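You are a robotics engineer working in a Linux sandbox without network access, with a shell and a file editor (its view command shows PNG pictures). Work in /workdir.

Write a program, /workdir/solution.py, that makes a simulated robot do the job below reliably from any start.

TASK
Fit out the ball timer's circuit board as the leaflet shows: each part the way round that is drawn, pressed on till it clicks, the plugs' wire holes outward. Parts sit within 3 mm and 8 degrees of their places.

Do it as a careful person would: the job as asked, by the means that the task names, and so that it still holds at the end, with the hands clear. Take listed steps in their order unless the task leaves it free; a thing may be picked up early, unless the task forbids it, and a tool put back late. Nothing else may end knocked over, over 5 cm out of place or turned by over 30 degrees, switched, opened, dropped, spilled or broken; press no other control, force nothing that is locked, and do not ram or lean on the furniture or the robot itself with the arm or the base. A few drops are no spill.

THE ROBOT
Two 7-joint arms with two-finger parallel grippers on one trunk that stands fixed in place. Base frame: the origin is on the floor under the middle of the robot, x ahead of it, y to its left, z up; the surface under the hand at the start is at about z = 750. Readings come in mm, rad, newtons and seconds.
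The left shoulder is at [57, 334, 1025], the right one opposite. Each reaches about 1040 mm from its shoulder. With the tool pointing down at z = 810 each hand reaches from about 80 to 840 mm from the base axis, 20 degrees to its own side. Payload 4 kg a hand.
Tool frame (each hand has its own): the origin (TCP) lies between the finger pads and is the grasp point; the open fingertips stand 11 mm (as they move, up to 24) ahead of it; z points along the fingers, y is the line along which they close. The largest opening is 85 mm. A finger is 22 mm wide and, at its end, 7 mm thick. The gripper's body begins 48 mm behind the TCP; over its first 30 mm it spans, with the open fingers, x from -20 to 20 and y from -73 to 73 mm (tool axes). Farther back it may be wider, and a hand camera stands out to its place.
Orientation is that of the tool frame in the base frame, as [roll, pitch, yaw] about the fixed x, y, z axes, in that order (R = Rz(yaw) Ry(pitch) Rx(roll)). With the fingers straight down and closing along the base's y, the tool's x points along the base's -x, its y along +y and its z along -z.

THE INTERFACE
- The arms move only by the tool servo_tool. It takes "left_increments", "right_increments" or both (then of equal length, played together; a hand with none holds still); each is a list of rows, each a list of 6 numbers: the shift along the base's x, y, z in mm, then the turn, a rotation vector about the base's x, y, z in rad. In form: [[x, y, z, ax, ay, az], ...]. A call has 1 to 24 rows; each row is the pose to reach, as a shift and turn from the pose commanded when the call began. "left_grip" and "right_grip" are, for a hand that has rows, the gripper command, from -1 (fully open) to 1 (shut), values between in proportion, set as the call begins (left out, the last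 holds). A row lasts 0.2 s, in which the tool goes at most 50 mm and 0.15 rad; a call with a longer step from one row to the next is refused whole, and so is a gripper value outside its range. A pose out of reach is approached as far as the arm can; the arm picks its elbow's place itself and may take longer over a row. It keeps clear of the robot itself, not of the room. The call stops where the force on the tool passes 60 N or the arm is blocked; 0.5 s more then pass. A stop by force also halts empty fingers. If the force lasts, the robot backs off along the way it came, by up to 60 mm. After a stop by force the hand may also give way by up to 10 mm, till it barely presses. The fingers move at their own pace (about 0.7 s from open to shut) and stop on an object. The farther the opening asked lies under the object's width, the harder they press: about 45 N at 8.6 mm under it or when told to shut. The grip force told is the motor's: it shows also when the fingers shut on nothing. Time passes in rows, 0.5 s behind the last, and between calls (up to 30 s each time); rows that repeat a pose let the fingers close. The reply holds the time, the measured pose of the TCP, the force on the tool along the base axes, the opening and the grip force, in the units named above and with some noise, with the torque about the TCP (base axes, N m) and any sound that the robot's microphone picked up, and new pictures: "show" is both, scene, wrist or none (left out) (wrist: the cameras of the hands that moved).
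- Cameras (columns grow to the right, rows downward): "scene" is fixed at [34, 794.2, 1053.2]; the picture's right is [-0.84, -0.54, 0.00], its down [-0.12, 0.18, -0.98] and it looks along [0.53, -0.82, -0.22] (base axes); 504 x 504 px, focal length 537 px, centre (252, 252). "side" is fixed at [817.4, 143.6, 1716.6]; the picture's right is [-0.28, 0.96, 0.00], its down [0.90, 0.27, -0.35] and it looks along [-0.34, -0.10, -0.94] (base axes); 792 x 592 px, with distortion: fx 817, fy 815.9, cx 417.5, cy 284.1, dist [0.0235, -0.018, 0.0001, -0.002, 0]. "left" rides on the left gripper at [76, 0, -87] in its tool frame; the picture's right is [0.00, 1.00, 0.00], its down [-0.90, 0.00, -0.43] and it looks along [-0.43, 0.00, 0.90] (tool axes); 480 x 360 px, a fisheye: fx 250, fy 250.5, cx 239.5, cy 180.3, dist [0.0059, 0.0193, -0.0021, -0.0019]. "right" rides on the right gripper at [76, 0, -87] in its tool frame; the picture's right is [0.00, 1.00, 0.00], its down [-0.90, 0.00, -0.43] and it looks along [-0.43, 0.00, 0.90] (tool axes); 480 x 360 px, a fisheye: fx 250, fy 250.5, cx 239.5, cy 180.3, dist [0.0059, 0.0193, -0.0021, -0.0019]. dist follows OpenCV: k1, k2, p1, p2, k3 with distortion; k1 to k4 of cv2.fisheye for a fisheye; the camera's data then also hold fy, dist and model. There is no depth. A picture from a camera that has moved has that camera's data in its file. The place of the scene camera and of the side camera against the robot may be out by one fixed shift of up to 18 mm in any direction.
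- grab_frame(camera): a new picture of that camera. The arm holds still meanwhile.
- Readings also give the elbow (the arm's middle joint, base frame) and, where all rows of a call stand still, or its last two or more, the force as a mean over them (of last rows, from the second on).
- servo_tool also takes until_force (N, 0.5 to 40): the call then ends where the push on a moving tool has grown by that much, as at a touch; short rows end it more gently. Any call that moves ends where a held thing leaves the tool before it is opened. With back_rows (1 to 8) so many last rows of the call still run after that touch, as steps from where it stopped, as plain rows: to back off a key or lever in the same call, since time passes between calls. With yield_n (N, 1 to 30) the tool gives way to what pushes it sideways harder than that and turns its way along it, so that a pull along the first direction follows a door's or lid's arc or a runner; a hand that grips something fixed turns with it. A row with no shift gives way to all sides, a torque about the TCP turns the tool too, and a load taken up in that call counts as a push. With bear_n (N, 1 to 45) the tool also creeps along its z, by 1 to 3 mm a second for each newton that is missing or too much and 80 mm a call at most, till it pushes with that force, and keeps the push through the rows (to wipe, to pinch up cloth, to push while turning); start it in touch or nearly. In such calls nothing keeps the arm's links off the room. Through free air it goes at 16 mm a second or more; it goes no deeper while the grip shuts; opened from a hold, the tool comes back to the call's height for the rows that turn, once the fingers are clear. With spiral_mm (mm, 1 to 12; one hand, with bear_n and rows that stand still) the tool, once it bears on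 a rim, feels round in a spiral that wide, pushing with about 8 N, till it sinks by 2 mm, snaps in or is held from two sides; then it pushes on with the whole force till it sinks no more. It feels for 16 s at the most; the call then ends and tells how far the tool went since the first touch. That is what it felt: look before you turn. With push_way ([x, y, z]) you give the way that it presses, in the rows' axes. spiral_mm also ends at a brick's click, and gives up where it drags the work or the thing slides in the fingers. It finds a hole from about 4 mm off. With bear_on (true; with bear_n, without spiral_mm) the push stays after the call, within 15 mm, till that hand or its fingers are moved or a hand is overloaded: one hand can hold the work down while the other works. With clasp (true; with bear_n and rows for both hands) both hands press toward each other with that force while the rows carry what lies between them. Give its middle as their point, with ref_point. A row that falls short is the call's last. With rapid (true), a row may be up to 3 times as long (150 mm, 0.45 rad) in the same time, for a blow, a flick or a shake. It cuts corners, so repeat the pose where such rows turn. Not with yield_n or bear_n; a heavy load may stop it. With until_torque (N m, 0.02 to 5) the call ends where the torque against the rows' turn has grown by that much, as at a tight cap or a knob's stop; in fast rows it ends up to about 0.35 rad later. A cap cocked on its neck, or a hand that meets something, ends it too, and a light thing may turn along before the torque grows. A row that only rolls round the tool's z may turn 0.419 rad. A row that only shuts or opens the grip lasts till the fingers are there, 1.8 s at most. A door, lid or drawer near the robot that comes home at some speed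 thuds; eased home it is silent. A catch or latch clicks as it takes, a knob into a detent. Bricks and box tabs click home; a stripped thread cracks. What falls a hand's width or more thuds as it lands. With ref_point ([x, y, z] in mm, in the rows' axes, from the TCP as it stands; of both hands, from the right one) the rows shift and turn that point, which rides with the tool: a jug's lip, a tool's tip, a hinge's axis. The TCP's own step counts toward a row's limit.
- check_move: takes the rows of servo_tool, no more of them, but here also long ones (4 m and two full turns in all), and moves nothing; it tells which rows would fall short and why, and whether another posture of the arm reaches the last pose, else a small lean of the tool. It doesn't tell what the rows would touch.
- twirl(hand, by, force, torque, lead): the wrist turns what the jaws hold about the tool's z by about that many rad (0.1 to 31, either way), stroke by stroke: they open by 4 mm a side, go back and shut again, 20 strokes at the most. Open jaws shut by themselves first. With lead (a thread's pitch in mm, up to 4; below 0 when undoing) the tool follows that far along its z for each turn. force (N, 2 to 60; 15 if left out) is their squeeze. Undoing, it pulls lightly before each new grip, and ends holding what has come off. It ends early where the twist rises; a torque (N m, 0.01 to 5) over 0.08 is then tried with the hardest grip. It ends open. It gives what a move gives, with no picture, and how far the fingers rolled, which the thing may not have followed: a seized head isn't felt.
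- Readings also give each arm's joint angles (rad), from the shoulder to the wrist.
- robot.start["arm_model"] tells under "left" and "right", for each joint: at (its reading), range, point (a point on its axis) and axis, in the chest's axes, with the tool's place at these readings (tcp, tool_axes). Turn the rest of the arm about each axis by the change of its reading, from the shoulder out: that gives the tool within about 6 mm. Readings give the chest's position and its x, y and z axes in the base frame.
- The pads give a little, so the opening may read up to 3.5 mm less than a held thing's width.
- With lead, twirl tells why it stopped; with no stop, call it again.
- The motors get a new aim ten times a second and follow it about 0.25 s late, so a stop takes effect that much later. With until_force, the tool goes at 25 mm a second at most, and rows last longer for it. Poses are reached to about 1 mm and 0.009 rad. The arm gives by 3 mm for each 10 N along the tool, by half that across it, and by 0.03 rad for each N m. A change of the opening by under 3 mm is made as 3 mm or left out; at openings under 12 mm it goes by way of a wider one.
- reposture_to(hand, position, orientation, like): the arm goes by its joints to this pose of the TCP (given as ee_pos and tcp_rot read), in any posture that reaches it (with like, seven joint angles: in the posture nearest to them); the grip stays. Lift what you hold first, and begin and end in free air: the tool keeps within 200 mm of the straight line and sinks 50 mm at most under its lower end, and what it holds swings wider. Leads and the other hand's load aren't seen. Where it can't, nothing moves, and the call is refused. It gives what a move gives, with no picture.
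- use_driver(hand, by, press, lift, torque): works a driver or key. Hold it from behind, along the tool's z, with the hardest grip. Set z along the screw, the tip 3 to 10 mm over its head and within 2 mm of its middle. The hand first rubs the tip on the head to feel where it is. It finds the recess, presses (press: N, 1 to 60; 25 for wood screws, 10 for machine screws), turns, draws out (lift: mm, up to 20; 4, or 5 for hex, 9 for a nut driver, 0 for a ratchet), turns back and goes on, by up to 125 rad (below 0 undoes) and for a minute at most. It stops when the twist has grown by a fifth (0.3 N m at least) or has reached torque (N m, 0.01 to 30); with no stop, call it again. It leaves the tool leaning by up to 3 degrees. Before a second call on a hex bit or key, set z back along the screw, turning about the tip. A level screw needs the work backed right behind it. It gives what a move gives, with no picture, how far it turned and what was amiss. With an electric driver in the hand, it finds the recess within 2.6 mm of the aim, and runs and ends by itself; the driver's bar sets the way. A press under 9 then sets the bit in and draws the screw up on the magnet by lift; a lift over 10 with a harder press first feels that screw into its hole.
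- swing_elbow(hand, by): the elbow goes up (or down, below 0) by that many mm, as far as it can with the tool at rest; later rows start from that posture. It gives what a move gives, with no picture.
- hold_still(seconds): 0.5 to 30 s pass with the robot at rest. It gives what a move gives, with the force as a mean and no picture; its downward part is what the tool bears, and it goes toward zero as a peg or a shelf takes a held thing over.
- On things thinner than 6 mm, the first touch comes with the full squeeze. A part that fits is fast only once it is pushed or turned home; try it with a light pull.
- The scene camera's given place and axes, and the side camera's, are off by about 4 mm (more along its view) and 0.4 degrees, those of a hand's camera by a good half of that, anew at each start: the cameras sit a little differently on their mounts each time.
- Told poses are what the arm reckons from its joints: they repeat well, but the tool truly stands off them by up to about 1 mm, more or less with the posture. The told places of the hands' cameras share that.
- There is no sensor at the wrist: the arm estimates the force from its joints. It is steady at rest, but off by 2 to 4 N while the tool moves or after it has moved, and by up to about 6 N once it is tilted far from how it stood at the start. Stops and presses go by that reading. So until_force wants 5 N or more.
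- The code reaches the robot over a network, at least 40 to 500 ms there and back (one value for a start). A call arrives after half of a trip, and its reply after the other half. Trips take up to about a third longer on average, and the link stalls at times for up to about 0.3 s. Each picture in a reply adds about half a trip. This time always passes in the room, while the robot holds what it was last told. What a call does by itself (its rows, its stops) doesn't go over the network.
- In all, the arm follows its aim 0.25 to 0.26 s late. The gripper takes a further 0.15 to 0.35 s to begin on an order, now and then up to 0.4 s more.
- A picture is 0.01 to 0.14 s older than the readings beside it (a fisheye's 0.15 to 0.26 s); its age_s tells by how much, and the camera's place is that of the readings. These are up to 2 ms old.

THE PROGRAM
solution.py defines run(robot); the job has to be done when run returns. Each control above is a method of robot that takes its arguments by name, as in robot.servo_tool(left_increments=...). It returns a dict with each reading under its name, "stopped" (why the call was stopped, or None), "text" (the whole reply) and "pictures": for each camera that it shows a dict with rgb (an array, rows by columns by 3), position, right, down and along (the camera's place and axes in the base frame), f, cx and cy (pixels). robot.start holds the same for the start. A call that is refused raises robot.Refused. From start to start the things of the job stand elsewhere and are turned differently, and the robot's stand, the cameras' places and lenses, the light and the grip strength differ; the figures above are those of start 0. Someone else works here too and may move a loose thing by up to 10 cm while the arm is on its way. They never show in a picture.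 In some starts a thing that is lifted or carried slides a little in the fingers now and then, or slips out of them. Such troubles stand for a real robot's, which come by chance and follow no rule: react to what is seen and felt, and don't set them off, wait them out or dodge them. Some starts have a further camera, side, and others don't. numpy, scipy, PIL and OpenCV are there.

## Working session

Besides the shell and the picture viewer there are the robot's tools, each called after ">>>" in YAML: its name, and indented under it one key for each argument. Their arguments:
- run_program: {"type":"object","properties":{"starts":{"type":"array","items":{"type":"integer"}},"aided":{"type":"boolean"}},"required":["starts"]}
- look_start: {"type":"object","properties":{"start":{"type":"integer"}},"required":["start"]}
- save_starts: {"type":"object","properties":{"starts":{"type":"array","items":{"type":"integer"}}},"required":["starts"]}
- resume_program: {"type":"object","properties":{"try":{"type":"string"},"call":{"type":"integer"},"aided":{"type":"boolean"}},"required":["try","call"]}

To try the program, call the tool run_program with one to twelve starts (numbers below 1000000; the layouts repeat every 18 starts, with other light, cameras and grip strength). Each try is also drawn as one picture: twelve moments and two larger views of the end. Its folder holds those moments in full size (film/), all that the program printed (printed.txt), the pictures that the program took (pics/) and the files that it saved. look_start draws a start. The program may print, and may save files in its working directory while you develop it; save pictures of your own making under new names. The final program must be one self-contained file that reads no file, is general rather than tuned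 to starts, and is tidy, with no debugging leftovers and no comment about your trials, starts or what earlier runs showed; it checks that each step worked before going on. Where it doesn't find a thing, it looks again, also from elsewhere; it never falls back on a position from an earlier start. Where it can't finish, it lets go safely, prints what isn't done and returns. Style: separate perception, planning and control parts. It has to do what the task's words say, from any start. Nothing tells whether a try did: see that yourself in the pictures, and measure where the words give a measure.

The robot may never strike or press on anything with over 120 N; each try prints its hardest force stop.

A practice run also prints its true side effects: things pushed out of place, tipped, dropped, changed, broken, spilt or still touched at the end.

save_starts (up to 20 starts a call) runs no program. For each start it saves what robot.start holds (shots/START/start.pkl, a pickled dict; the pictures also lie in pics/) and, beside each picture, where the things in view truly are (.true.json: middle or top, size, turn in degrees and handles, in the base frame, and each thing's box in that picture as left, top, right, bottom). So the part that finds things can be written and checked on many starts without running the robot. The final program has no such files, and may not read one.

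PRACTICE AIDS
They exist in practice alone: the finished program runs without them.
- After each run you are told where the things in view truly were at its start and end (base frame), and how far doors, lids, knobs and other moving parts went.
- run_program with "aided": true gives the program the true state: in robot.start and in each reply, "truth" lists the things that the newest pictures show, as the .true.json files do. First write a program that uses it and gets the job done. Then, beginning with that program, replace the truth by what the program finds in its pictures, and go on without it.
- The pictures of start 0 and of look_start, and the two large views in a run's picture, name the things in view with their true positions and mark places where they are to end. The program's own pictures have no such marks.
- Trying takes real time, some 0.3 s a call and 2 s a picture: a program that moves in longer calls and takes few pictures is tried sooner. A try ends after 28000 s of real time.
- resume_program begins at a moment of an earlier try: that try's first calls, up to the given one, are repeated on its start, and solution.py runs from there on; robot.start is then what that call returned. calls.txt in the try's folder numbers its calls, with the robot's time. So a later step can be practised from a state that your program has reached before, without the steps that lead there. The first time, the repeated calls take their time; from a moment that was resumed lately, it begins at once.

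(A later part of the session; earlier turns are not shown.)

```bash
cd /workdir/dev; cat job.py; cat camera.py
```

```text
class Job:
    """Fits the parts one after the other, looking before each step and checking after it."""

    ROUNDS, TRIES, SEARCHES, SURE = 2, 20, 3, 18.0

    def __init__(self, robot):
        link = Link(robot)
        self.arms = [Arm(link, "right"), Arm(link, "left")]
        self.bench, self.busy, self.parked = None, self.arms[0], []

    def go(self, arm, goal):
        """Takes an arm to a pose, with the other one out of its way."""
        for other in self.arms:
            if other is not arm:
                self.park(other)
        self.busy, self.parked = arm, [other for other in self.parked if other is not arm]
        return self.travel(arm, goal)

    def travel(self, arm, goal):
        if not self.bench:
            return arm.travel(goal, TABLE_HEIGHT + 170, [])
        return arm.travel(goal, self.bench.base.top, self.bench.grounds() + self.bench.obstacles())

    def park(self, arm):
        rest = Pose(aimed(0, 0), arm.model.shoulder + [270, 210 * arm.model.side, 35])
        if arm not in self.parked and self.travel(arm, rest):
            self.parked.append(arm)

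    def picture(self, arm):
        return self.bench.prepare(arm.picture())

    def nearer_arm(self, place):
        """The arm for a look at a place: the busy one, unless that lies well over on the other's side."""
        return self.busy if self.busy.model.side * place[1] > -100 else self.arms[int(place[1] > 0)]

    def look(self, arm, target, azimuth, slant):
        """A list with the close picture of a point from one side, or an empty one where the camera can't get there."""
        direction = turn(Z, azimuth) @ turn(Y, np.radians(slant)) @ Z
        tool = viewpoint(self.bench, arm.model, arm.joints, target, direction)
        return [self.picture(arm)] if tool and self.go(arm, tool) else []

    def look_twice(self, arm, target):
        return self.look(arm, target, QUARTER, 22) + self.look(arm, target, -QUARTER, 22)

    def locate_board(self):
        """Looks over the table from one place after another till the board shows; None where it doesn't."""
        for ahead, aside in itertools.product((560, 440, 660), (0, 1, -1)):
            arm = self.arms[aside > 0]
            if self.go(arm, camera_at([ahead, 250 * aside, TABLE_HEIGHT + 340], 40)):
                board, share = find_board(arm.picture(), TABLE_HEIGHT + MAT_OVER_TABLE + PCB_OVER_MAT)
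                if share > 0.5:
                    return board
        return None

    def survey(self, round_):
        """Pictures the whole mat from above, each round from other places, and takes the board's pose from them."""
        shots, (back, height) = [], ((-70, 275), (-100, 235), (-40, 235))[round_ % 3]
        for arm in sorted(self.arms, key=lambda arm: arm is not self.busy):
            for aside in (60, 190, 320)[::1 if arm is self.busy else -1]:
                place = self.bench.frame.apply([-arm.model.side * (aside + 30 * (round_ % 3)), back, height])
                if self.go(arm, camera_at(place, 25)):
                    shots.append((arm, self.picture(arm)))
        views = [view.correct(arm.mount.place) for arm, view in shots]
        if not self.bench.follow_board(views, 4):
            self.bench.board = self.locate_board() or self.bench.board
        return views

    def look_over_board(self):
        places = self.bench.board.apply([[-50, 0, 0], [50, 0, 0]])
        return [view for place in places for view in self.look_twice(self.nearer_arm(place), place)]

    def search(self, kind, round_):
        """Looks for a part that has gone missing, all over the mat and from close by on the board."""
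        bench, views = self.bench, self.survey(round_) + self.look_over_board()
        bench.update(views, bench.PARTS_AREA, matches_on_board(bench, views, bench.PARTS_AREA, kind, FAINT))

    def check_board(self):
        """Strikes off the sockets whose part has clicked in but doesn't show there any more."""
        bench, views = self.bench, self.look_over_board()
        if bench.follow_board(views, 2):
            bare = Bench(bench.board)
            views = [bare.prepare(view) for view in views]
            bench.filled = [socket for socket in bench.filled
                            if not shows_empty(views, socket.kind, bench.seat(socket))]

    def inspect(self, part, mishap):
        """Looks at a part and its neighbours from close by, from more sides while in doubt; None if it isn't there.

        After a mishap it may lie any way up, and on the board."""
        bench, kind, place = self.bench, part.kind, part.pose.p
        arm, area = self.nearer_arm(place), bench.area_round(place, 65)
        bar = FAINT if part.quality < CLEAR and bench.on_board(place) else CLEAR
        views = self.look_twice(arm, place)
        bench.loose.remove(part)
        if not views:
            return None
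        bench.update(views, area, matches_on_board(bench, views, area, kind, CLEAR) if mishap else ())
        near = [other for other in bench.candidates(kind) if np.linalg.norm((other.pose.p - place)[:2]) < 25]
        if not near and not bench.on_board(place):
            return None
        bench.loose = [other for other in bench.loose if other not in near[:1]]
        part = identify(kind, views, near[0].pose.p if near else place, bench)
        side = max(part.pose.R.T, key=lambda axis: np.hypot(axis[0], axis[1]))
        for azimuth in np.arctan2(side[1], side[0]) + QUARTER * np.array([0, 2, 1, 3]):
            as_expected = not mishap and part.pose.R[2, 2] > 0.9
            if part.quality > bar and part.margin < self.SURE / (1 + as_expected):
                views += self.look(arm, part.pose.p, azimuth, 48)
                part = identify(kind, views, part.pose.p, bench)
        if part.quality < bar:
            return None
        bench.loose.append(part)
        return part

    def pick(self, arm, part, transfer):
        """Takes a part up after a last look at it; False, with the hand open and raised, where that fails."""
        grip, goal = transfer.grip, transfer.source @ transfer.grip.pose
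        if not self.go(arm, goal.shifted(Z * HOVER)):
            return False
        if not (self.bench.on_board(part.pose.p) or still_there(part, self.picture(arm))):
            return False
        arm.open_to(transfer.opening)
        met = arm.touch_down(goal, 0)
        if met is None or met < 3:
            if met is not None:
                arm.lift(0.8)
            if not arm.grasp(part.kind, grip):
                arm.open_to(transfer.opening)
        arm.lift(HOVER)
        return arm.load is not None

    def put_down(self, arm, part, target, grip):
        """Sets a held part on the mat and lets go of it."""
        goal = target @ grip.pose
        if not self.go(arm, goal.shifted(Z * 25)):
            goal = Pose(arm.pose.R, np.r_[arm.pose.p[:2], goal.p[2]])
        arm.touch_down(goal, 8)
        arm.lift(0.5)
        self.let_go(arm, part, grip)

    def let_go(self, arm, part, grip):
        """Opens the fingers, draws them up and takes the part to lie under them."""
        held = arm.pose @ grip.pose.inverse()
        part.pose, part.quality = Pose(held.R, np.r_[held.p[:2], self.bench.floor(held.p) + 9]), 1.0
        arm.open_to(grip.width + 7)
        arm.lift(HOVER)

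    def offer(self, arm, part, transfer):
        """Brings a held part over its socket, aims by a last look and pushes it on, at one place after another."""
        bench, grip = self.bench, transfer.grip
        on_board = bench.board.inverse() @ transfer.target @ grip.pose
        if not (self.go(arm, (bench.board @ on_board).shifted(Z * 25)) and arm.holds_as_gripped()):
            return MISSED
        view, held = self.picture(arm), Part(part.kind, arm.pose @ grip.pose.inverse())
        if not bench.follow_board([view], 0.3, [block_of(held, 1)]):
            return MISSED
        outcomes = (arm.push_on(aim) for aim in aims(bench.board @ on_board, slide_in_hand(held, view)))
        return next((outcome for outcome in outcomes if outcome != MISSED), MISSED)

    def handle(self, part, socket):
        """Makes a part's next move toward a socket; False after a mishap."""
        bench = self.bench
        handling = Handling(bench, [arm.model for arm in self.arms], self.busy.model, part, socket)
        transfer = handling.next_transfer()
        if not transfer:
            part.stuck = True
            return False
        arm = next(arm for arm in self.arms if arm.model is transfer.arm)
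        try:
            if not self.pick(arm, part, transfer):
                bench.failed_picks.append(transfer.source @ transfer.grip.pose)
                if part.quality < CLEAR:
                    bench.loose.remove(part)
                return False
            if not transfer.seats:
                self.put_down(arm, part, transfer.target, transfer.grip)
                return True
            outcome = self.offer(arm, part, transfer)
            if outcome == MISSED:
                self.put_down(arm, part, handling.way_back(transfer), transfer.grip)
                bench.board = self.locate_board() or bench.board
                return False
        except Dropped:
            outcome = MISSED
        self.let_go(arm, part, transfer.grip)
        if outcome == HOME or outcome == CAUGHT and arm.push_down(bench.seat(socket).apply(Z * part.kind.size / 2)):
            bench.loose.remove(part)
            bench.filled.append(socket)
        return socket in bench.filled

    def fit(self, socket):
        """Gets a part of the right kind on to a socket, by way of the mat where it has to be turned or handed over."""
        bench, searches, mishap = self.bench, 0, False
        for _ in range(self.TRIES):
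            candidates = bench.candidates(socket.kind)
            if socket in bench.filled or not candidates and searches == self.SEARCHES:
                return
            if not candidates or not searches and len(candidates) < bench.wanted(socket.kind):
                searches, mishap = searches + 1, True
                self.search(socket.kind, searches)
            else:
                part = self.inspect(candidates[0], mishap)
                mishap |= not (part and self.handle(part, socket))

    def fit_all(self):
        """Finds the board and the parts, and fills the sockets; a second round takes up what the first one left."""
        board = self.locate_board()
        if not board:
            return
        self.bench = bench = Bench(board)
        views = self.survey(0)
        bench.follow_board(self.look_twice(self.nearer_arm(board.p), board.p), 2)
        bench.frame = bench.board
        bench.update(views, bench.PARTS_AREA)
        for _ in range(self.ROUNDS):
            if len(bench.filled) < len(SOCKETS):
                for socket in SOCKETS:
                    self.fit(socket)
                self.check_board()

    def withdraw(self):
        """Sets down what a hand still holds and takes both hands clear."""
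        for arm in self.arms:
            try:
                if arm.load is not None:
                    arm.load = None
                    arm.touch_down(Pose(arm.pose.R, np.r_[arm.pose.p[:2], self.bench.table.top + 25]), 8)
                    arm.open_to(arm.gap + 9)
                    arm.lift(HOVER)
                self.park(arm)
            except arm.link.robot.Refused as refusal:
                print(f"The {arm.name} hand could not be taken clear: {refusal}")

    def report(self):
        missing = [socket for socket in SOCKETS if not self.bench or socket not in self.bench.filled]
        for socket in missing:
            print(f"Not done: the {socket.kind.name} at {socket.label}.")
        if not missing:
            print("All parts are fitted.")


def run(robot):
    job = Job(robot)
    try:
        job.fit_all()
    except Exception as error:
        print(f"The work was broken off: {error!r}")
    job.withdraw()
    job.report()
def ramp(value, low, high):
    """0 at `low`, 1 at `high`, and in proportion between them."""
    return np.clip((value - low) / (high - low), 0, 1)


def sample(image, pixels, method=cv2.INTER_LINEAR):
    return cv2.remap(image, pixels.astype(np.float32), None, method)


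class View:
    """One picture of a hand camera, with the camera's pose in the base frame."""

    def __init__(self, picture, tool, gap):
        axes = np.array([picture["right"], picture["down"], picture["along"]])
        self.camera = Pose(axes.T, np.array(picture["position"]))
        self.tool, self.gap = tool, gap
        self.rgb = np.asarray(picture["rgb"], np.float32)
        self.focal = np.array([picture["f"], picture.get("fy", picture["f"])])
        self.centre = np.array([picture["cx"], picture["cy"]])
        self.dist = picture["dist"]
        self.clear = self.beside_hand()
        self.backdrop = np.zeros((*self.clear.shape, 2), np.uint8)
        self.grey = np.median(self.rgb[self.clear > 0]) * np.array([0.92, 1.0, 1.07], np.float32)

    def correct(self, place):
        """Takes the camera to sit at this place in the tool frame."""
        self.camera = Pose(self.camera.R, self.tool.apply(place))
        self.clear = self.beside_hand()
        return self

    def project(self, points):
        """The pixels at which the fisheye lens shows points."""
        q = (points - self.camera.p) @ self.camera.R
        radius = np.maximum(np.hypot(q[..., 0], q[..., 1]), 1e-9)
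        theta = np.arctan2(radius, q[..., 2])
        k, t2 = self.dist, np.minimum(theta * theta, 2.5)
        bent = theta * (1 + t2 * (k[0] + t2 * (k[1] + t2 * (k[2] + t2 * k[3]))))
        return self.centre + self.focal * q[..., :2] * (bent / radius)[..., None]

    def beside_hand(self):
        """1 where the picture shows the room, 0 where the gripper or the lens's rim hides it."""
        clear = np.zeros(self.rgb.shape[:2], np.float32)
        cv2.circle(clear, tuple(self.centre.astype(int).tolist()), 275, 1, -1)
        clear[:2], clear[:, :2], clear[:, -2:] = 0, 0, 0
        for piece in hand_pieces(self.gap):
            outline = cv2.convexHull(np.round(self.project(self.tool.apply(piece))).astype(np.int32))
            cv2.fillConvexPoly(clear, outline, 0)
        return cv2.erode(clear, np.ones((3, 3)))

    def sees(self, points):
        return sample(self.clear, self.project(np.atleast_2d(points))[None])[0] > 0.99

    def expect(self, faces):
        """Draws faces that are known to be in the picture, the farthest first, by their paint and their number."""
        self.backdrop[:] = 0
        for number, (corners, paint) in enumerate(faces):
            outline = np.round(self.project(corners) * 16).astype(np.int32)
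            cv2.fillPoly(self.backdrop, [outline], (PAINTS.index(paint), number % 256), shift=4)

    def balance(self, points):
        """Takes the colour at these points of the mat as the picture's measure of light."""
        seen = self.sees(points)
        if seen.sum() > 20:
            self.grey = np.median(sample(self.rgb, self.project(points[seen])[None])[0], axis=0)


HUES = {"blue": (142, 28), "green": (218, 24), "yellow": (273, 11), "orange": (300, 14), "red": (355, 24)}
DARK, LIGHT = ["black", "dark", "glass"], ["white", "pale", "metal", "pins"]
PAINTS = ["none", "any", "pcb", *HUES, *DARK, *LIGHT]
LOOKALIKES = {"black": DARK, "dark": DARK, "white": LIGHT, "pale": LIGHT, "metal": DARK + LIGHT, "glass": DARK + LIGHT}


def colour_maps(rgb, grey):
    """How well each pixel fits each colour, from 0 to 1, and the picture as brightness and two tints."""
    light = np.log(np.maximum(rgb, 0) / grey + 0.1)
    level = light.max(axis=-1)
    a, b = light[..., 0] - light[..., 1] - 0.08, light[..., 2] - light[..., 1] + 0.07
    strength, hue = np.hypot(a, b), np.degrees(np.arctan2(b, a))
    maps = {name: ramp(strength, 0.15, 0.3) * ramp(np.abs((hue - middle + 180) % 360 - 180), 1.4 * width, 0.8 * width)
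            for name, (middle, width) in HUES.items()}
    maps["metal"] = np.maximum(ramp(strength, 0.1, 0.055), ramp(rgb.min(axis=-1), 235, 250))
    maps["white"] = maps["metal"] * ramp(level, -0.4, 0.1)
    maps["black"] = np.maximum(maps["metal"] * ramp(level, 0.05, -0.25),
                               ramp(level, -0.7, -1.1) * ramp(strength, 0.5, 0.3))
    maps["glass"] = (maps["metal"] + maps["black"]) / 2
    maps["dark"] = np.maximum(maps["black"], 0.2 + 0.6 * ramp(level, -0.1, -0.6))
    maps["pale"] = np.maximum(maps["white"], 0.2 + 0.6 * ramp(light.min(axis=-1), 0.05, 0.35))
    return maps, np.dstack([light.mean(axis=-1), 1.2 * a, 1.2 * b])


def edge_maps(image, blur):
    """The strength of the edges, and their direction as the cosine and sine of twice its angle."""
    smooth = cv2.GaussianBlur(image, (0, 0), blur)
    dx, dy = (cv2.Sobel(smooth, -1, *order, scale=1 / 8) for order in ((1, 0), (0, 1)))
    cosine, sine = (dx * dx - dy * dy).sum(axis=-1), 2 * (dx * dy).sum(axis=-1)
    square = np.sqrt(cosine * cosine + sine * sine) + 1e-9
    return np.sqrt(square), cosine / square, sine / square
```

```bash
cd /workdir/dev; cat match.py; cat parts.py; cat lib.py
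```

```text
CLEAR, FAINT = 0.3, 0.12  # shares of a full match at which a part is believed, and at which it is worth a try


class Patch:
    """The piece of a picture round a point, resampled square to the line of sight, to match a part's shape against."""

    EDGE_WORTH, MARK_WORTH, COLOUR_BAR, EDGE_BAR = 1.6, 80.0, 0.4, 0.35

    def __init__(self, view, middle, kind, search):
        self.view, self.middle, self.kind = view, middle, kind
        self.distance = np.linalg.norm(middle - view.camera.p)
        ahead = (middle - view.camera.p) / self.distance
        right = unit(cross(view.camera.R[:, 1], ahead))
        self.axes = np.array([right, cross(ahead, right), ahead])
        self.pitch = max(0.8 * self.distance / view.focal[0], kind.radius / 45)
        self.inner, self.outer = int((1.05 * kind.radius) / self.pitch) + 4, int(search / self.pitch) + 2
        steps = np.arange(-self.inner - self.outer, self.inner + self.outer + 1) * self.pitch
        pixels = view.project(middle + steps[:, None, None] * self.axes[1] + steps[:, None] * self.axes[0])
        self.rgb = sample(view.rgb, pixels, cv2.INTER_CUBIC)
        maps, self.tones = colour_maps(self.rgb, view.grey)
        strength, cosine, sine = edge_maps(self.tones, 0.8)
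        sharp = strength / (cv2.GaussianBlur(strength, (0, 0), 3.5) + 0.02)
        self.colours = sorted({colour for _, colour, _ in kind.faces})
        self.known = [k for k, colour in enumerate(self.colours) if colour in maps]
        usual, lined = self.background(sample(view.backdrop, pixels, cv2.INTER_NEAREST))
        layers = [np.minimum(maps[colour] - self.COLOUR_BAR, 1 - usual(colour)) * self.pitch ** 2
                  for colour in self.colours if colour in maps]
        layers += [layer * self.EDGE_WORTH * self.pitch * (1 - lined)
                   for layer in (sharp * cosine, sharp * sine, -self.EDGE_BAR)]
        self.clear = cv2.erode(sample(view.clear, pixels), np.ones((3, 3)))
        self.layers = [(layer * self.clear).astype(np.float32) for layer in layers]
        self.corners = np.vstack([corners for corners, _, _ in kind.faces])
        self.ends = np.cumsum([0] + [len(corners) for corners, _, _ in kind.faces])
        self.stacking = np.array([layer for _, _, layer in kind.faces])
        self.paint = np.array([[colour == other for other in self.colours] for _, colour, _ in kind.faces], np.float32)

    def background(self, backdrop):
        """Where the board itself accounts for a colour, as a function of the colour, and where it does for edges."""
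        paints = backdrop[..., 0]
        slack = cv2.getStructuringElement(cv2.MORPH_ELLIPSE, (2 * int(1.5 / self.pitch) + 3,) * 2)
        pcb, green = paints == PAINTS.index("pcb"), np.log(np.maximum(self.rgb[..., 1], 1))
        bare = cv2.dilate(pcb.astype(np.float32), slack)
        vivid = ramp(green - np.percentile(green[pcb], 70), 0.15, 0.35) if pcb.any() else 0
        lined = cv2.morphologyEx(backdrop, cv2.MORPH_GRADIENT, slack).any(axis=-1) | (paints == PAINTS.index("any"))

        def usual(colour):
            like = np.isin(paints, [PAINTS.index(paint) for paint in ["any", *LOOKALIKES.get(colour, [colour])]])
            return np.maximum(cv2.dilate(like.astype(np.float32), slack), bare * (1 - vivid) * (colour == "green"))

        return usual, lined

    def pixels(self, offsets):
        """Where points show, given and told as offsets from the middle."""
        local = offsets @ self.axes.T
        return local[..., :2] * self.distance / (self.distance + local[..., 2:]) / self.pitch

    def sketch(self, rot):
        """The colours and edges that the part would show in an orientation."""
        eye, normals = rot.T @ (self.view.camera.p - self.middle), self.kind.normals
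        facing = np.flatnonzero(((eye - self.corners[self.ends[:-1]]) * normals).sum(axis=1) > 0)
        order = facing[np.argsort(self.stacking[facing] * np.sign(eye[2]), kind="stable")]
        size = 2 * self.inner + 1
        corners = np.round(((self.pixels(self.corners @ rot.T) + self.inner) * 3 + 1) * 16).astype(np.int32)
        index = np.zeros((3 * size, 3 * size), np.uint8)
        for k in order.tolist():
            cv2.fillConvexPoly(index, corners[self.ends[k]:self.ends[k + 1]], k + 1, shift=4)
        looks = np.zeros((256, 1, len(self.colours) + 4), np.float32)
        lit = ramp(normals @ rot[2], 0, 0.4)[:, None] if self.kind.shiny else np.ones((len(normals), 1))
        shading = np.c_[0.7 * normals, np.ones(len(normals))] * (0.25 + 0.75 * lit)
        looks[1:len(normals) + 1, 0] = np.c_[self.paint * lit, shading]
        drawn = cv2.resize(looks[index, 0], (size, size), interpolation=cv2.INTER_AREA)
        strength, cosine, sine = edge_maps(drawn, 0.7)
        strength *= 0.65
        return [drawn[..., k] for k in self.known] + [strength * cosine, strength * sine, strength]

    def scores(self, rot, shifts):
        """How well the picture shows the part in an orientation at each shift, and what a clear match would score."""
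        sketch = self.sketch(rot)
        fit = sum(cv2.matchTemplate(layer, np.ascontiguousarray(drawn), cv2.TM_CCORR)
                  for layer, drawn in zip(self.layers, sketch))
        area = sum(drawn.sum() for drawn in sketch[:-3]) * self.pitch ** 2
        full = (1 - self.COLOUR_BAR) * area + (1.5 - self.EDGE_BAR) * self.EDGE_WORTH * self.pitch * sketch[-1].sum()
        return sample(fit, (self.pixels(shifts) + self.outer)[None], cv2.INTER_CUBIC)[0], full

    def marks(self, pose):
        """How much the sides that face the camera speak for a pose by their print, screws and holes."""
        evidence = 0.0
        for marking in self.kind.markings:
            points = pose.apply(marking.points)
            facing = unit(self.view.camera.p - points.mean(axis=0)) @ pose.R @ marking.normal
            pixels = (self.pixels(points - self.middle) + self.inner + self.outer)[None]
            if facing > 0.2 and sample(self.clear, pixels).min() > 0.5:
                tones = sample(self.tones, pixels)[0]
                odd = np.linalg.norm(tones - np.median(tones[marking.marked < 0.1], axis=0), axis=1)
                spread = np.cov(odd, marking.marked)
                likeness = max(spread[0, 1], 0) ** 2 / (spread[0, 0] * spread[1, 1] + 1e-9)
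                evidence += facing * (likeness * ramp(spread[0, 1] / spread[1, 1], 0, marking.contrast) - 0.12)
        return self.MARK_WORTH * evidence


@dataclass(frozen=True)
class Match:
    """A pose with its score per picture, and that score's share of what a clear match would get."""

    score: float
    share: float = field(compare=False)
    pose: Pose = field(compare=False)

    def __lt__(self, other):
        return self.score < other.score


def best_place(patches, rot, places):
    """The best of some places for a part in an orientation."""
    results = [patch.scores(rot, places - patch.middle) for patch in patches]
    total = sum(scores for scores, _ in results)
    best = total.argmax()
    return Match(total[best] / len(patches), total[best] / sum(full for _, full in results), Pose(rot, places[best]))


def grid(middle, reach, pitch, axes=(X, Y)):
    """Evenly spaced points round a middle, along some axes."""
    steps = np.arange(-int(reach / pitch), int(reach / pitch) + 1) * pitch
    return middle + np.stack(np.meshgrid(*[steps] * len(axes)), axis=-1).reshape(-1, len(axes)) @ np.array(axes)


def yaws(kind, rest, pitch):
    """The turns about the vertical that look different for a part lying this way."""
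    upright = abs(rest[2, 2]) > 0.99
    return np.arange(0, 2 * np.pi / (kind.ways if upright else 1) - 1e-6, 1 if upright and kind.round else pitch)


def polish(patches, rot, places, axes, degrees):
    """Turns a part about the axes, in ever finer steps, as long as its match gets better."""
    best = best_place(patches, rot, places)
    for angle, axis, sign in itertools.product(np.radians(degrees), axes, (1, -1)):
        for _ in range(4):
            trial = best_place(patches, turn(axis, sign * angle) @ best.pose.R, places)
            if not best < trial:
                break
            best = trial
    return best


def resting_matches(patches, bench, reach, pitch, rests):
    """Each way of lying on the bench that matches better than the turns next to it, the best first."""
    kind, peaks = patches[0].kind, []
    for rest in rests:
        places = bench.places(patches[0].middle, reach, kind.drop(rest))
        ring = [best_place(patches, turn(Z, yaw) @ rest, places) for yaw in yaws(kind, rest, pitch)]
        peaks += [match for k, match in enumerate(ring) if not match < max(ring[k - 1], ring[(k + 1) % len(ring)])]
    return sorted(peaks, reverse=True)


def alike(kind, a, b):
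    """Whether two orientations of a part call for the same handling."""
    if kind.round or kind.ways > 1:
        return angle_between(a[:, 2], b[:, 2]) < 0.5
    return np.linalg.norm(rotvec(a @ b.T)) < 0.5


def identify(kind, views, guess, bench):
    """A part's pose from close pictures, and by how much it beats every other way of lying; a tie goes to upright."""
    patches = [Patch(view, guess, kind, 12) for view in views]
    rated = []
    peaks = resting_matches(patches, bench, 8, np.radians(12), kind.rests)
    for peak in [peak for peak in peaks[:26] if peak.score > peaks[0].score - 90]:
        match = polish(patches, peak.pose.R, grid(peak.pose.p, 1, 0.25, (X, Y, Z)), [Z], (4, 2))
        evidence = sum(patch.marks(match.pose) for patch in patches) / np.sqrt(len(patches))
        rated.append((match.score + evidence + 3 * (match.pose.R[2, 2] > 0.9), match))
    top, best = max(rated)
    rivals = [rating for rating, match in rated if not alike(kind, match.pose.R, best.pose.R)]
    leaning = polish(patches, best.pose.R, grid(best.pose.p, 5, 0.5, (X, Y, Z)), [*best.pose.R.T], (8, 4, 2))
    if leaning.score > best.score + max(0.2 * abs(best.score), 40):
        best = leaning
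    return Part(kind, best.pose, best.share, top - max(rivals, default=-np.inf))


def nearest_views(views, point):
    """The two nearest of the pictures that show a point."""
    seeing = [view for view in views if view.sees(point + raised(circle(8, corners=6), 0)).all()]
    return sorted(seeing, key=lambda view: np.linalg.norm(view.camera.p - point))[:2]


def still_there(part, view):
    """Whether a new picture shows a part about where it was."""
    match = best_place([Patch(view, part.pose.p, part.kind, 9)], part.pose.R, grid(part.pose.p, 6, 0.25))
    return match.share > 0.3 * part.quality and np.linalg.norm(match.pose.p - part.pose.p) < 3.5


def shows_empty(views, kind, seat):
    """Whether the two nearest pictures, which expect a bare board, speak against a part at its seat."""
    patches = [Patch(view, seat.p, kind, 5) for view in nearest_views(views, seat.p)]
    return bool(patches) and best_place(patches, seat.R, grid(seat.p, 2, 0.5, (X, Y, Z))).share < -0.05


def slide_in_hand(part, view):
    """How far a held part shows off the place where it was gripped; the farther, the more clearly it has to show."""
    slides = grid(0 * Z, 6, 0.25, [unit(cross(view.tool.R[:, 1], part.pose.p - view.camera.p))])
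    scores, full = Patch(view, part.pose.p, part.kind, 9).scores(part.pose.R, slides)
    return slides[np.argmax(scores / full - 0.015 * np.linalg.norm(slides, axis=1))]
def oblong(length, width, x=0.0, y=0.0):
    return np.array([[-1, -1], [1, -1], [1, 1], [-1, 1]]) * [length / 2, width / 2] + [x, y]


def circle(radius, x=0.0, y=0.0, corners=20):
    angles = np.linspace(0, 2 * np.pi, corners, endpoint=False)
    return radius * np.c_[np.cos(angles), np.sin(angles)] + [x, y]


def raised(outline, z):
    """A flat outline as points at a height."""
    return np.c_[outline, np.full(len(outline), float(z))]


def solid(colour, *levels, bottom=None):
    """The faces of a convex body through outlines at rising heights, each as (corners, colour)."""
    rings = [raised(outline, z) for outline, z in levels]
    walls = [np.array([low[k - 1], low[k], high[k], high[k - 1]])
             for low, high in zip(rings, rings[1:]) for k in range(len(low))]
    return [(rings[0][::-1], bottom or colour)] + [(corners, colour) for corners in [*walls, rings[-1]]]


def prism(colour, outline, low, high, bottom=None):
    return solid(colour, (outline, low), (outline, high), bottom=bottom)


def lathe(colour, *levels):
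    return solid(colour, *[(circle(radius), z) for radius, z in levels])


def on_top(colour, z, *outlines):
    """Flat faces that are painted on at a height."""
    return [(raised(outline, z), colour) for outline in outlines]


def digit(x):
    """The bars of one figure on the display."""
    return [oblong(5, 1, x, y) for y in (-5.8, 0, 5.8)] + [oblong(1, 11, x + side) for side in (-2.8, 2.8)]


QUARTER = np.pi / 2
UPRIGHT, UPSIDE_DOWN = np.eye(3), turn(X, np.pi)
ON_SIDES = [turn(X, QUARTER), turn(X, -QUARTER)]
ON_ENDS = [turn(Y, QUARTER), turn(Y, -QUARTER)]
FRONT = np.array([Y, Z, X]).T


class Marking:
    """Print, screws or holes on one flat side of a part: points of that side, and how far each is marked."""

    def __init__(self, rot, height, side, *marks, contrast=0.15):
        images = np.zeros((2, 251, 251), np.uint8)
        for image, outlines in zip(images, ([side], marks)):
            for outline in outlines:
                cv2.fillConvexPoly(image, np.round(outline * 10 + 125).astype(np.int32), 1)
        rows, columns = 5 * np.array(np.nonzero(cv2.erode(images[0], np.ones((17, 17)))[::5, ::5]))
        self.points = raised((np.c_[columns, rows] - 125) / 10, height) @ rot.T
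        self.normal, self.contrast = rot[:, 2], contrast
        self.marked = cv2.GaussianBlur(images[1].astype(float), (0, 0), 5)[rows, columns]


class Kind:
    """One sort of part, with its shape about the middle of its box.

    `rests` are the orientations that it can lie in, `ways` counts the turns about its z that seat alike, and
    `shoulder` is the height up to which its sides can be gripped."""

    def __init__(self, name, colours, solids, markings, rests, ways=1, shoulder=None):
        self.name, self.colours, self.markings, self.rests, self.ways = name, colours, markings, rests, ways
        self.round, self.shiny = ways > 4, colours == ["metal"]
        corners = np.vstack([corners for faces in solids for corners, _ in faces])
        self.size = np.ptp(corners, axis=0)
        middle = Z * self.size[2] / 2
        self.hull = corners[ConvexHull(corners).vertices] - middle
        self.radius = np.linalg.norm(self.hull, axis=1).max()
        self.faces = [(corners - middle, colour, layer)
                      for layer, faces in enumerate(solids) for corners, colour in faces]
        self.normals = unit(np.array([cross(c[1] - c[0], c[2] - c[1]) for c, _, _ in self.faces]))
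        across = [0] if self.round else (-5, -2.5, 0, 2.5, 5)
        self.core = lattice(across, across, np.linspace(1, (shoulder or self.size[2]) - 1, 9)) - middle

    def drop(self, rot):
        """How far the part reaches below its middle in an orientation."""
        return -(self.hull @ rot[2]).min()


def lamp(colour):
    solids = [lathe(colour, (6.5, 0), (6.5, 9)), lathe(colour, (5, 9), (5, 15), (4.6, 17), (3.4, 18.7), (1, 20))]
    return Kind(colour + " lamp", [colour], solids, [], [UPRIGHT, turn(Y, np.radians(104))], ways=24, shoulder=10)


def cap(colour):
    return Kind(colour + " button cap", [colour], [prism(colour, oblong(13, 13), 0, 11)],
                [Marking(UPSIDE_DOWN, 5.5, oblong(13, 13), oblong(5, 5))], [UPRIGHT, UPSIDE_DOWN, ON_ENDS[0]], ways=4)


DISPLAY = Kind("display", ["red", "metal"], [
    prism("dark", oblong(50, 20), 0, 8.4, bottom="black"),
    prism("red", oblong(50, 20), 8.4, 10),
    prism("pale", oblong(43.4, 17.6, -1.5), 10, 17) + on_top("glass", 17, oblong(41.6, 15.8, -1.5))
    + on_top("metal", 17, *[bar for x in (-17.5, -7.5, 2.5, 12.5) for bar in digit(x)]),
], [], [UPRIGHT, UPSIDE_DOWN, *ON_SIDES], shoulder=10)
CONTROLLER = Kind("controller", ["blue", "black"], [
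    prism("dark", oblong(44, 18, 0.5), 0, 8.4, bottom="black"),
    prism("blue", oblong(44, 18, 0.5), 8.4, 10) + on_top("pins", 10, oblong(38, 1.6, 0, -7.5), oblong(38, 1.6, 0, 7.5)),
    prism("dark", oblong(7.8, 7.8, 4.2), 10, 11),
    prism("pale", oblong(5.6, 4.8, 14.5), 10, 12),
    prism("metal", oblong(8.5, 8, -18.25), 10, 14),
], [], [UPRIGHT, turn(Y, np.radians(176)), *ON_SIDES], shoulder=10)
RELAY = Kind("relay", ["blue"], [prism("blue", oblong(19, 15), 0, 16)], [
    Marking(UPRIGHT, 8, oblong(19, 15), oblong(14.3, 3.2, 0, 2.75), oblong(7, 3.2, 0, -2.45)),
    Marking(UPSIDE_DOWN, 8, oblong(19, 15), oblong(10, 4)),
], [UPRIGHT, UPSIDE_DOWN, *ON_SIDES, *ON_ENDS])
PLUG = Kind("terminal plug", ["green"], [prism("green", oblong(15, 16), 0, 15)], [
    Marking(UPRIGHT, 7.5, oblong(15, 16), circle(2.15, -3, -3.6), circle(2.15, -3, 3.6)),
    Marking(FRONT, 7.5, oblong(16, 15), oblong(4.6, 5.4, -3.6, 2.6), oblong(4.6, 5.4, 3.6, 2.6)),
    Marking(UPSIDE_DOWN, 7.5, oblong(15, 16), oblong(7, 3)),
], [UPRIGHT, UPSIDE_DOWN, *ON_SIDES, *ON_ENDS])
KNOB = Kind("speed knob", ["metal"], [lathe("metal", (8.8, 0), (10, 1), (10, 15.5), (8.8, 17))],
            [Marking(UPSIDE_DOWN, 8.5, circle(9), circle(3))], [UPRIGHT, UPSIDE_DOWN, ON_ENDS[0]], ways=24)
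BUZZER = Kind("buzzer", ["black"], [lathe("black", (8, 0), (8, 11), (7.5, 12))],
              [Marking(UPSIDE_DOWN, 6, circle(8), circle(3.2), contrast=0.8)],
              [UPRIGHT, UPSIDE_DOWN, ON_ENDS[0]], ways=24)
RED_LAMP, GREEN_LAMP, YELLOW_CAP, WHITE_CAP = lamp("red"), lamp("green"), cap("yellow"), cap("white")


@dataclass(frozen=True, eq=False)
class Socket:
    """A place on the board, in its frame: x to the right and y up as the leaflet draws it, z from the PCB's top."""

    label: str
    kind: Kind
    x: float
    y: float
    outline: np.ndarray


SOCKETS = [
    Socket("DISPLAY", DISPLAY, -52, 36, oblong(53.8, 24)),
    Socket("CONTROLLER", CONTROLLER, -52, -2, oblong(48, 21.2)),
    Socket("FEED", RELAY, 40, 36, oblong(22.5, 19.1)),
    Socket("LIFT", RELAY, 40, 0, oblong(22.5, 19.1)),
    Socket("RED", RED_LAMP, 2, 36, circle(8.3)),
    Socket("GREEN", GREEN_LAMP, 2, 0, circle(8.3)),
    Socket("SPEED", KNOB, 2, -37, circle(9.8)),
    Socket("BUZZER", BUZZER, 42, -37, circle(9.8)),
    Socket("YELLOW", YELLOW_CAP, -70, -37, oblong(15.7, 15.7)),
    Socket("WHITE", WHITE_CAP, -36, -37, oblong(15.7, 15.7)),
    Socket("GATE A", PLUG, 78, 30, oblong(18.6, 19.6)),
    Socket("GATE B", PLUG, 78, -12, oblong(18.6, 19.6)),
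]
KINDS = list(dict.fromkeys(socket.kind for socket in SOCKETS))
PCB_SIZE, BASE_SIZE, MAT_SIZE, MAT_OFFSET = (186, 112), (200, 126), (680, 250), -50
TABLE_HEIGHT, MAT_OVER_TABLE, PCB_OVER_MAT, SEAT_HEIGHT, PIN_HEIGHT = 750.0, 7.0, 17.0, 3.0, 9.0


@dataclass(eq=False)
class Part:
    """A loose part: how clearly it shows, by how much its pose beats any other, and whether no grip reaches it."""

    kind: Kind
    pose: Pose
    quality: float = 1.0
    margin: float = 0.0
    stuck: bool = False


"""dev: load the modules as one namespace"""
import sys, pickle, time, glob
import numpy as np
np.set_printoptions(suppress=True, precision=2, linewidth=170)
sys.path.insert(0, '/workdir/dev')
import os
for _m in 'head geom hand kin parts camera outline match bench plan control job'.split():
    _f = f'/workdir/dev/{_m}.py'
    if os.path.exists(_f): exec(compile(open(_f).read(), _f, 'exec'))
from sheet import sheet
from data import load
def raw_view(s):
    r, h = s['read'], s['hand']
    return View(s, Pose(Rotation.from_euler('xyz', r[h + '_tcp_rot']).as_matrix(), np.array(r[h + '_ee_pos'])), r[h + '_finger_gap'])
def view_of(s, place=None):
    v=raw_view(s)
    return v if place is None else v.correct(place)
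def true_board(S):
    c = [t for s in S for t in s['truth'] if t['name'] == 'timer circuit board'][0]['centre']
    return Pose(turn(Z, -np.pi / 2), np.array([c[0], c[1], 774.0]))
def mounts(S):
    M={h:Mount() for h in ('left','right')}
    for s in S: M[s['hand']].learn(raw_view(s))
    return M
def board_of(s):
    t=[t for t in s['truth'] if t['name']=='timer circuit board']
    return Pose(turn(Z,np.radians(t[0]['yaw'])),np.array([*t[0]['centre'][:2],774.])) if t else None
K={'display module':DISPLAY,'controller module':CONTROLLER,'relay':RELAY,'red lamp':RED_LAMP,'green lamp':GREEN_LAMP,'buzzer':BUZZER,'speed knob':KNOB,'yellow button cap':YELLOW_CAP,'white button cap':WHITE_CAP,'terminal plug':PLUG}
KN={k.name:k for k in KINDS}
def bench_of(s):
    B=Bench(Pose(*s['frame'])); B.board=Pose(*s['board']); B.filled=[SOCKETS[k] for k in s['filled']]; return B
def views_of(S,B):
    V=[view_of(s,s['place']) for s in S]
    for v in V: B.prepare(v)
    return V
```

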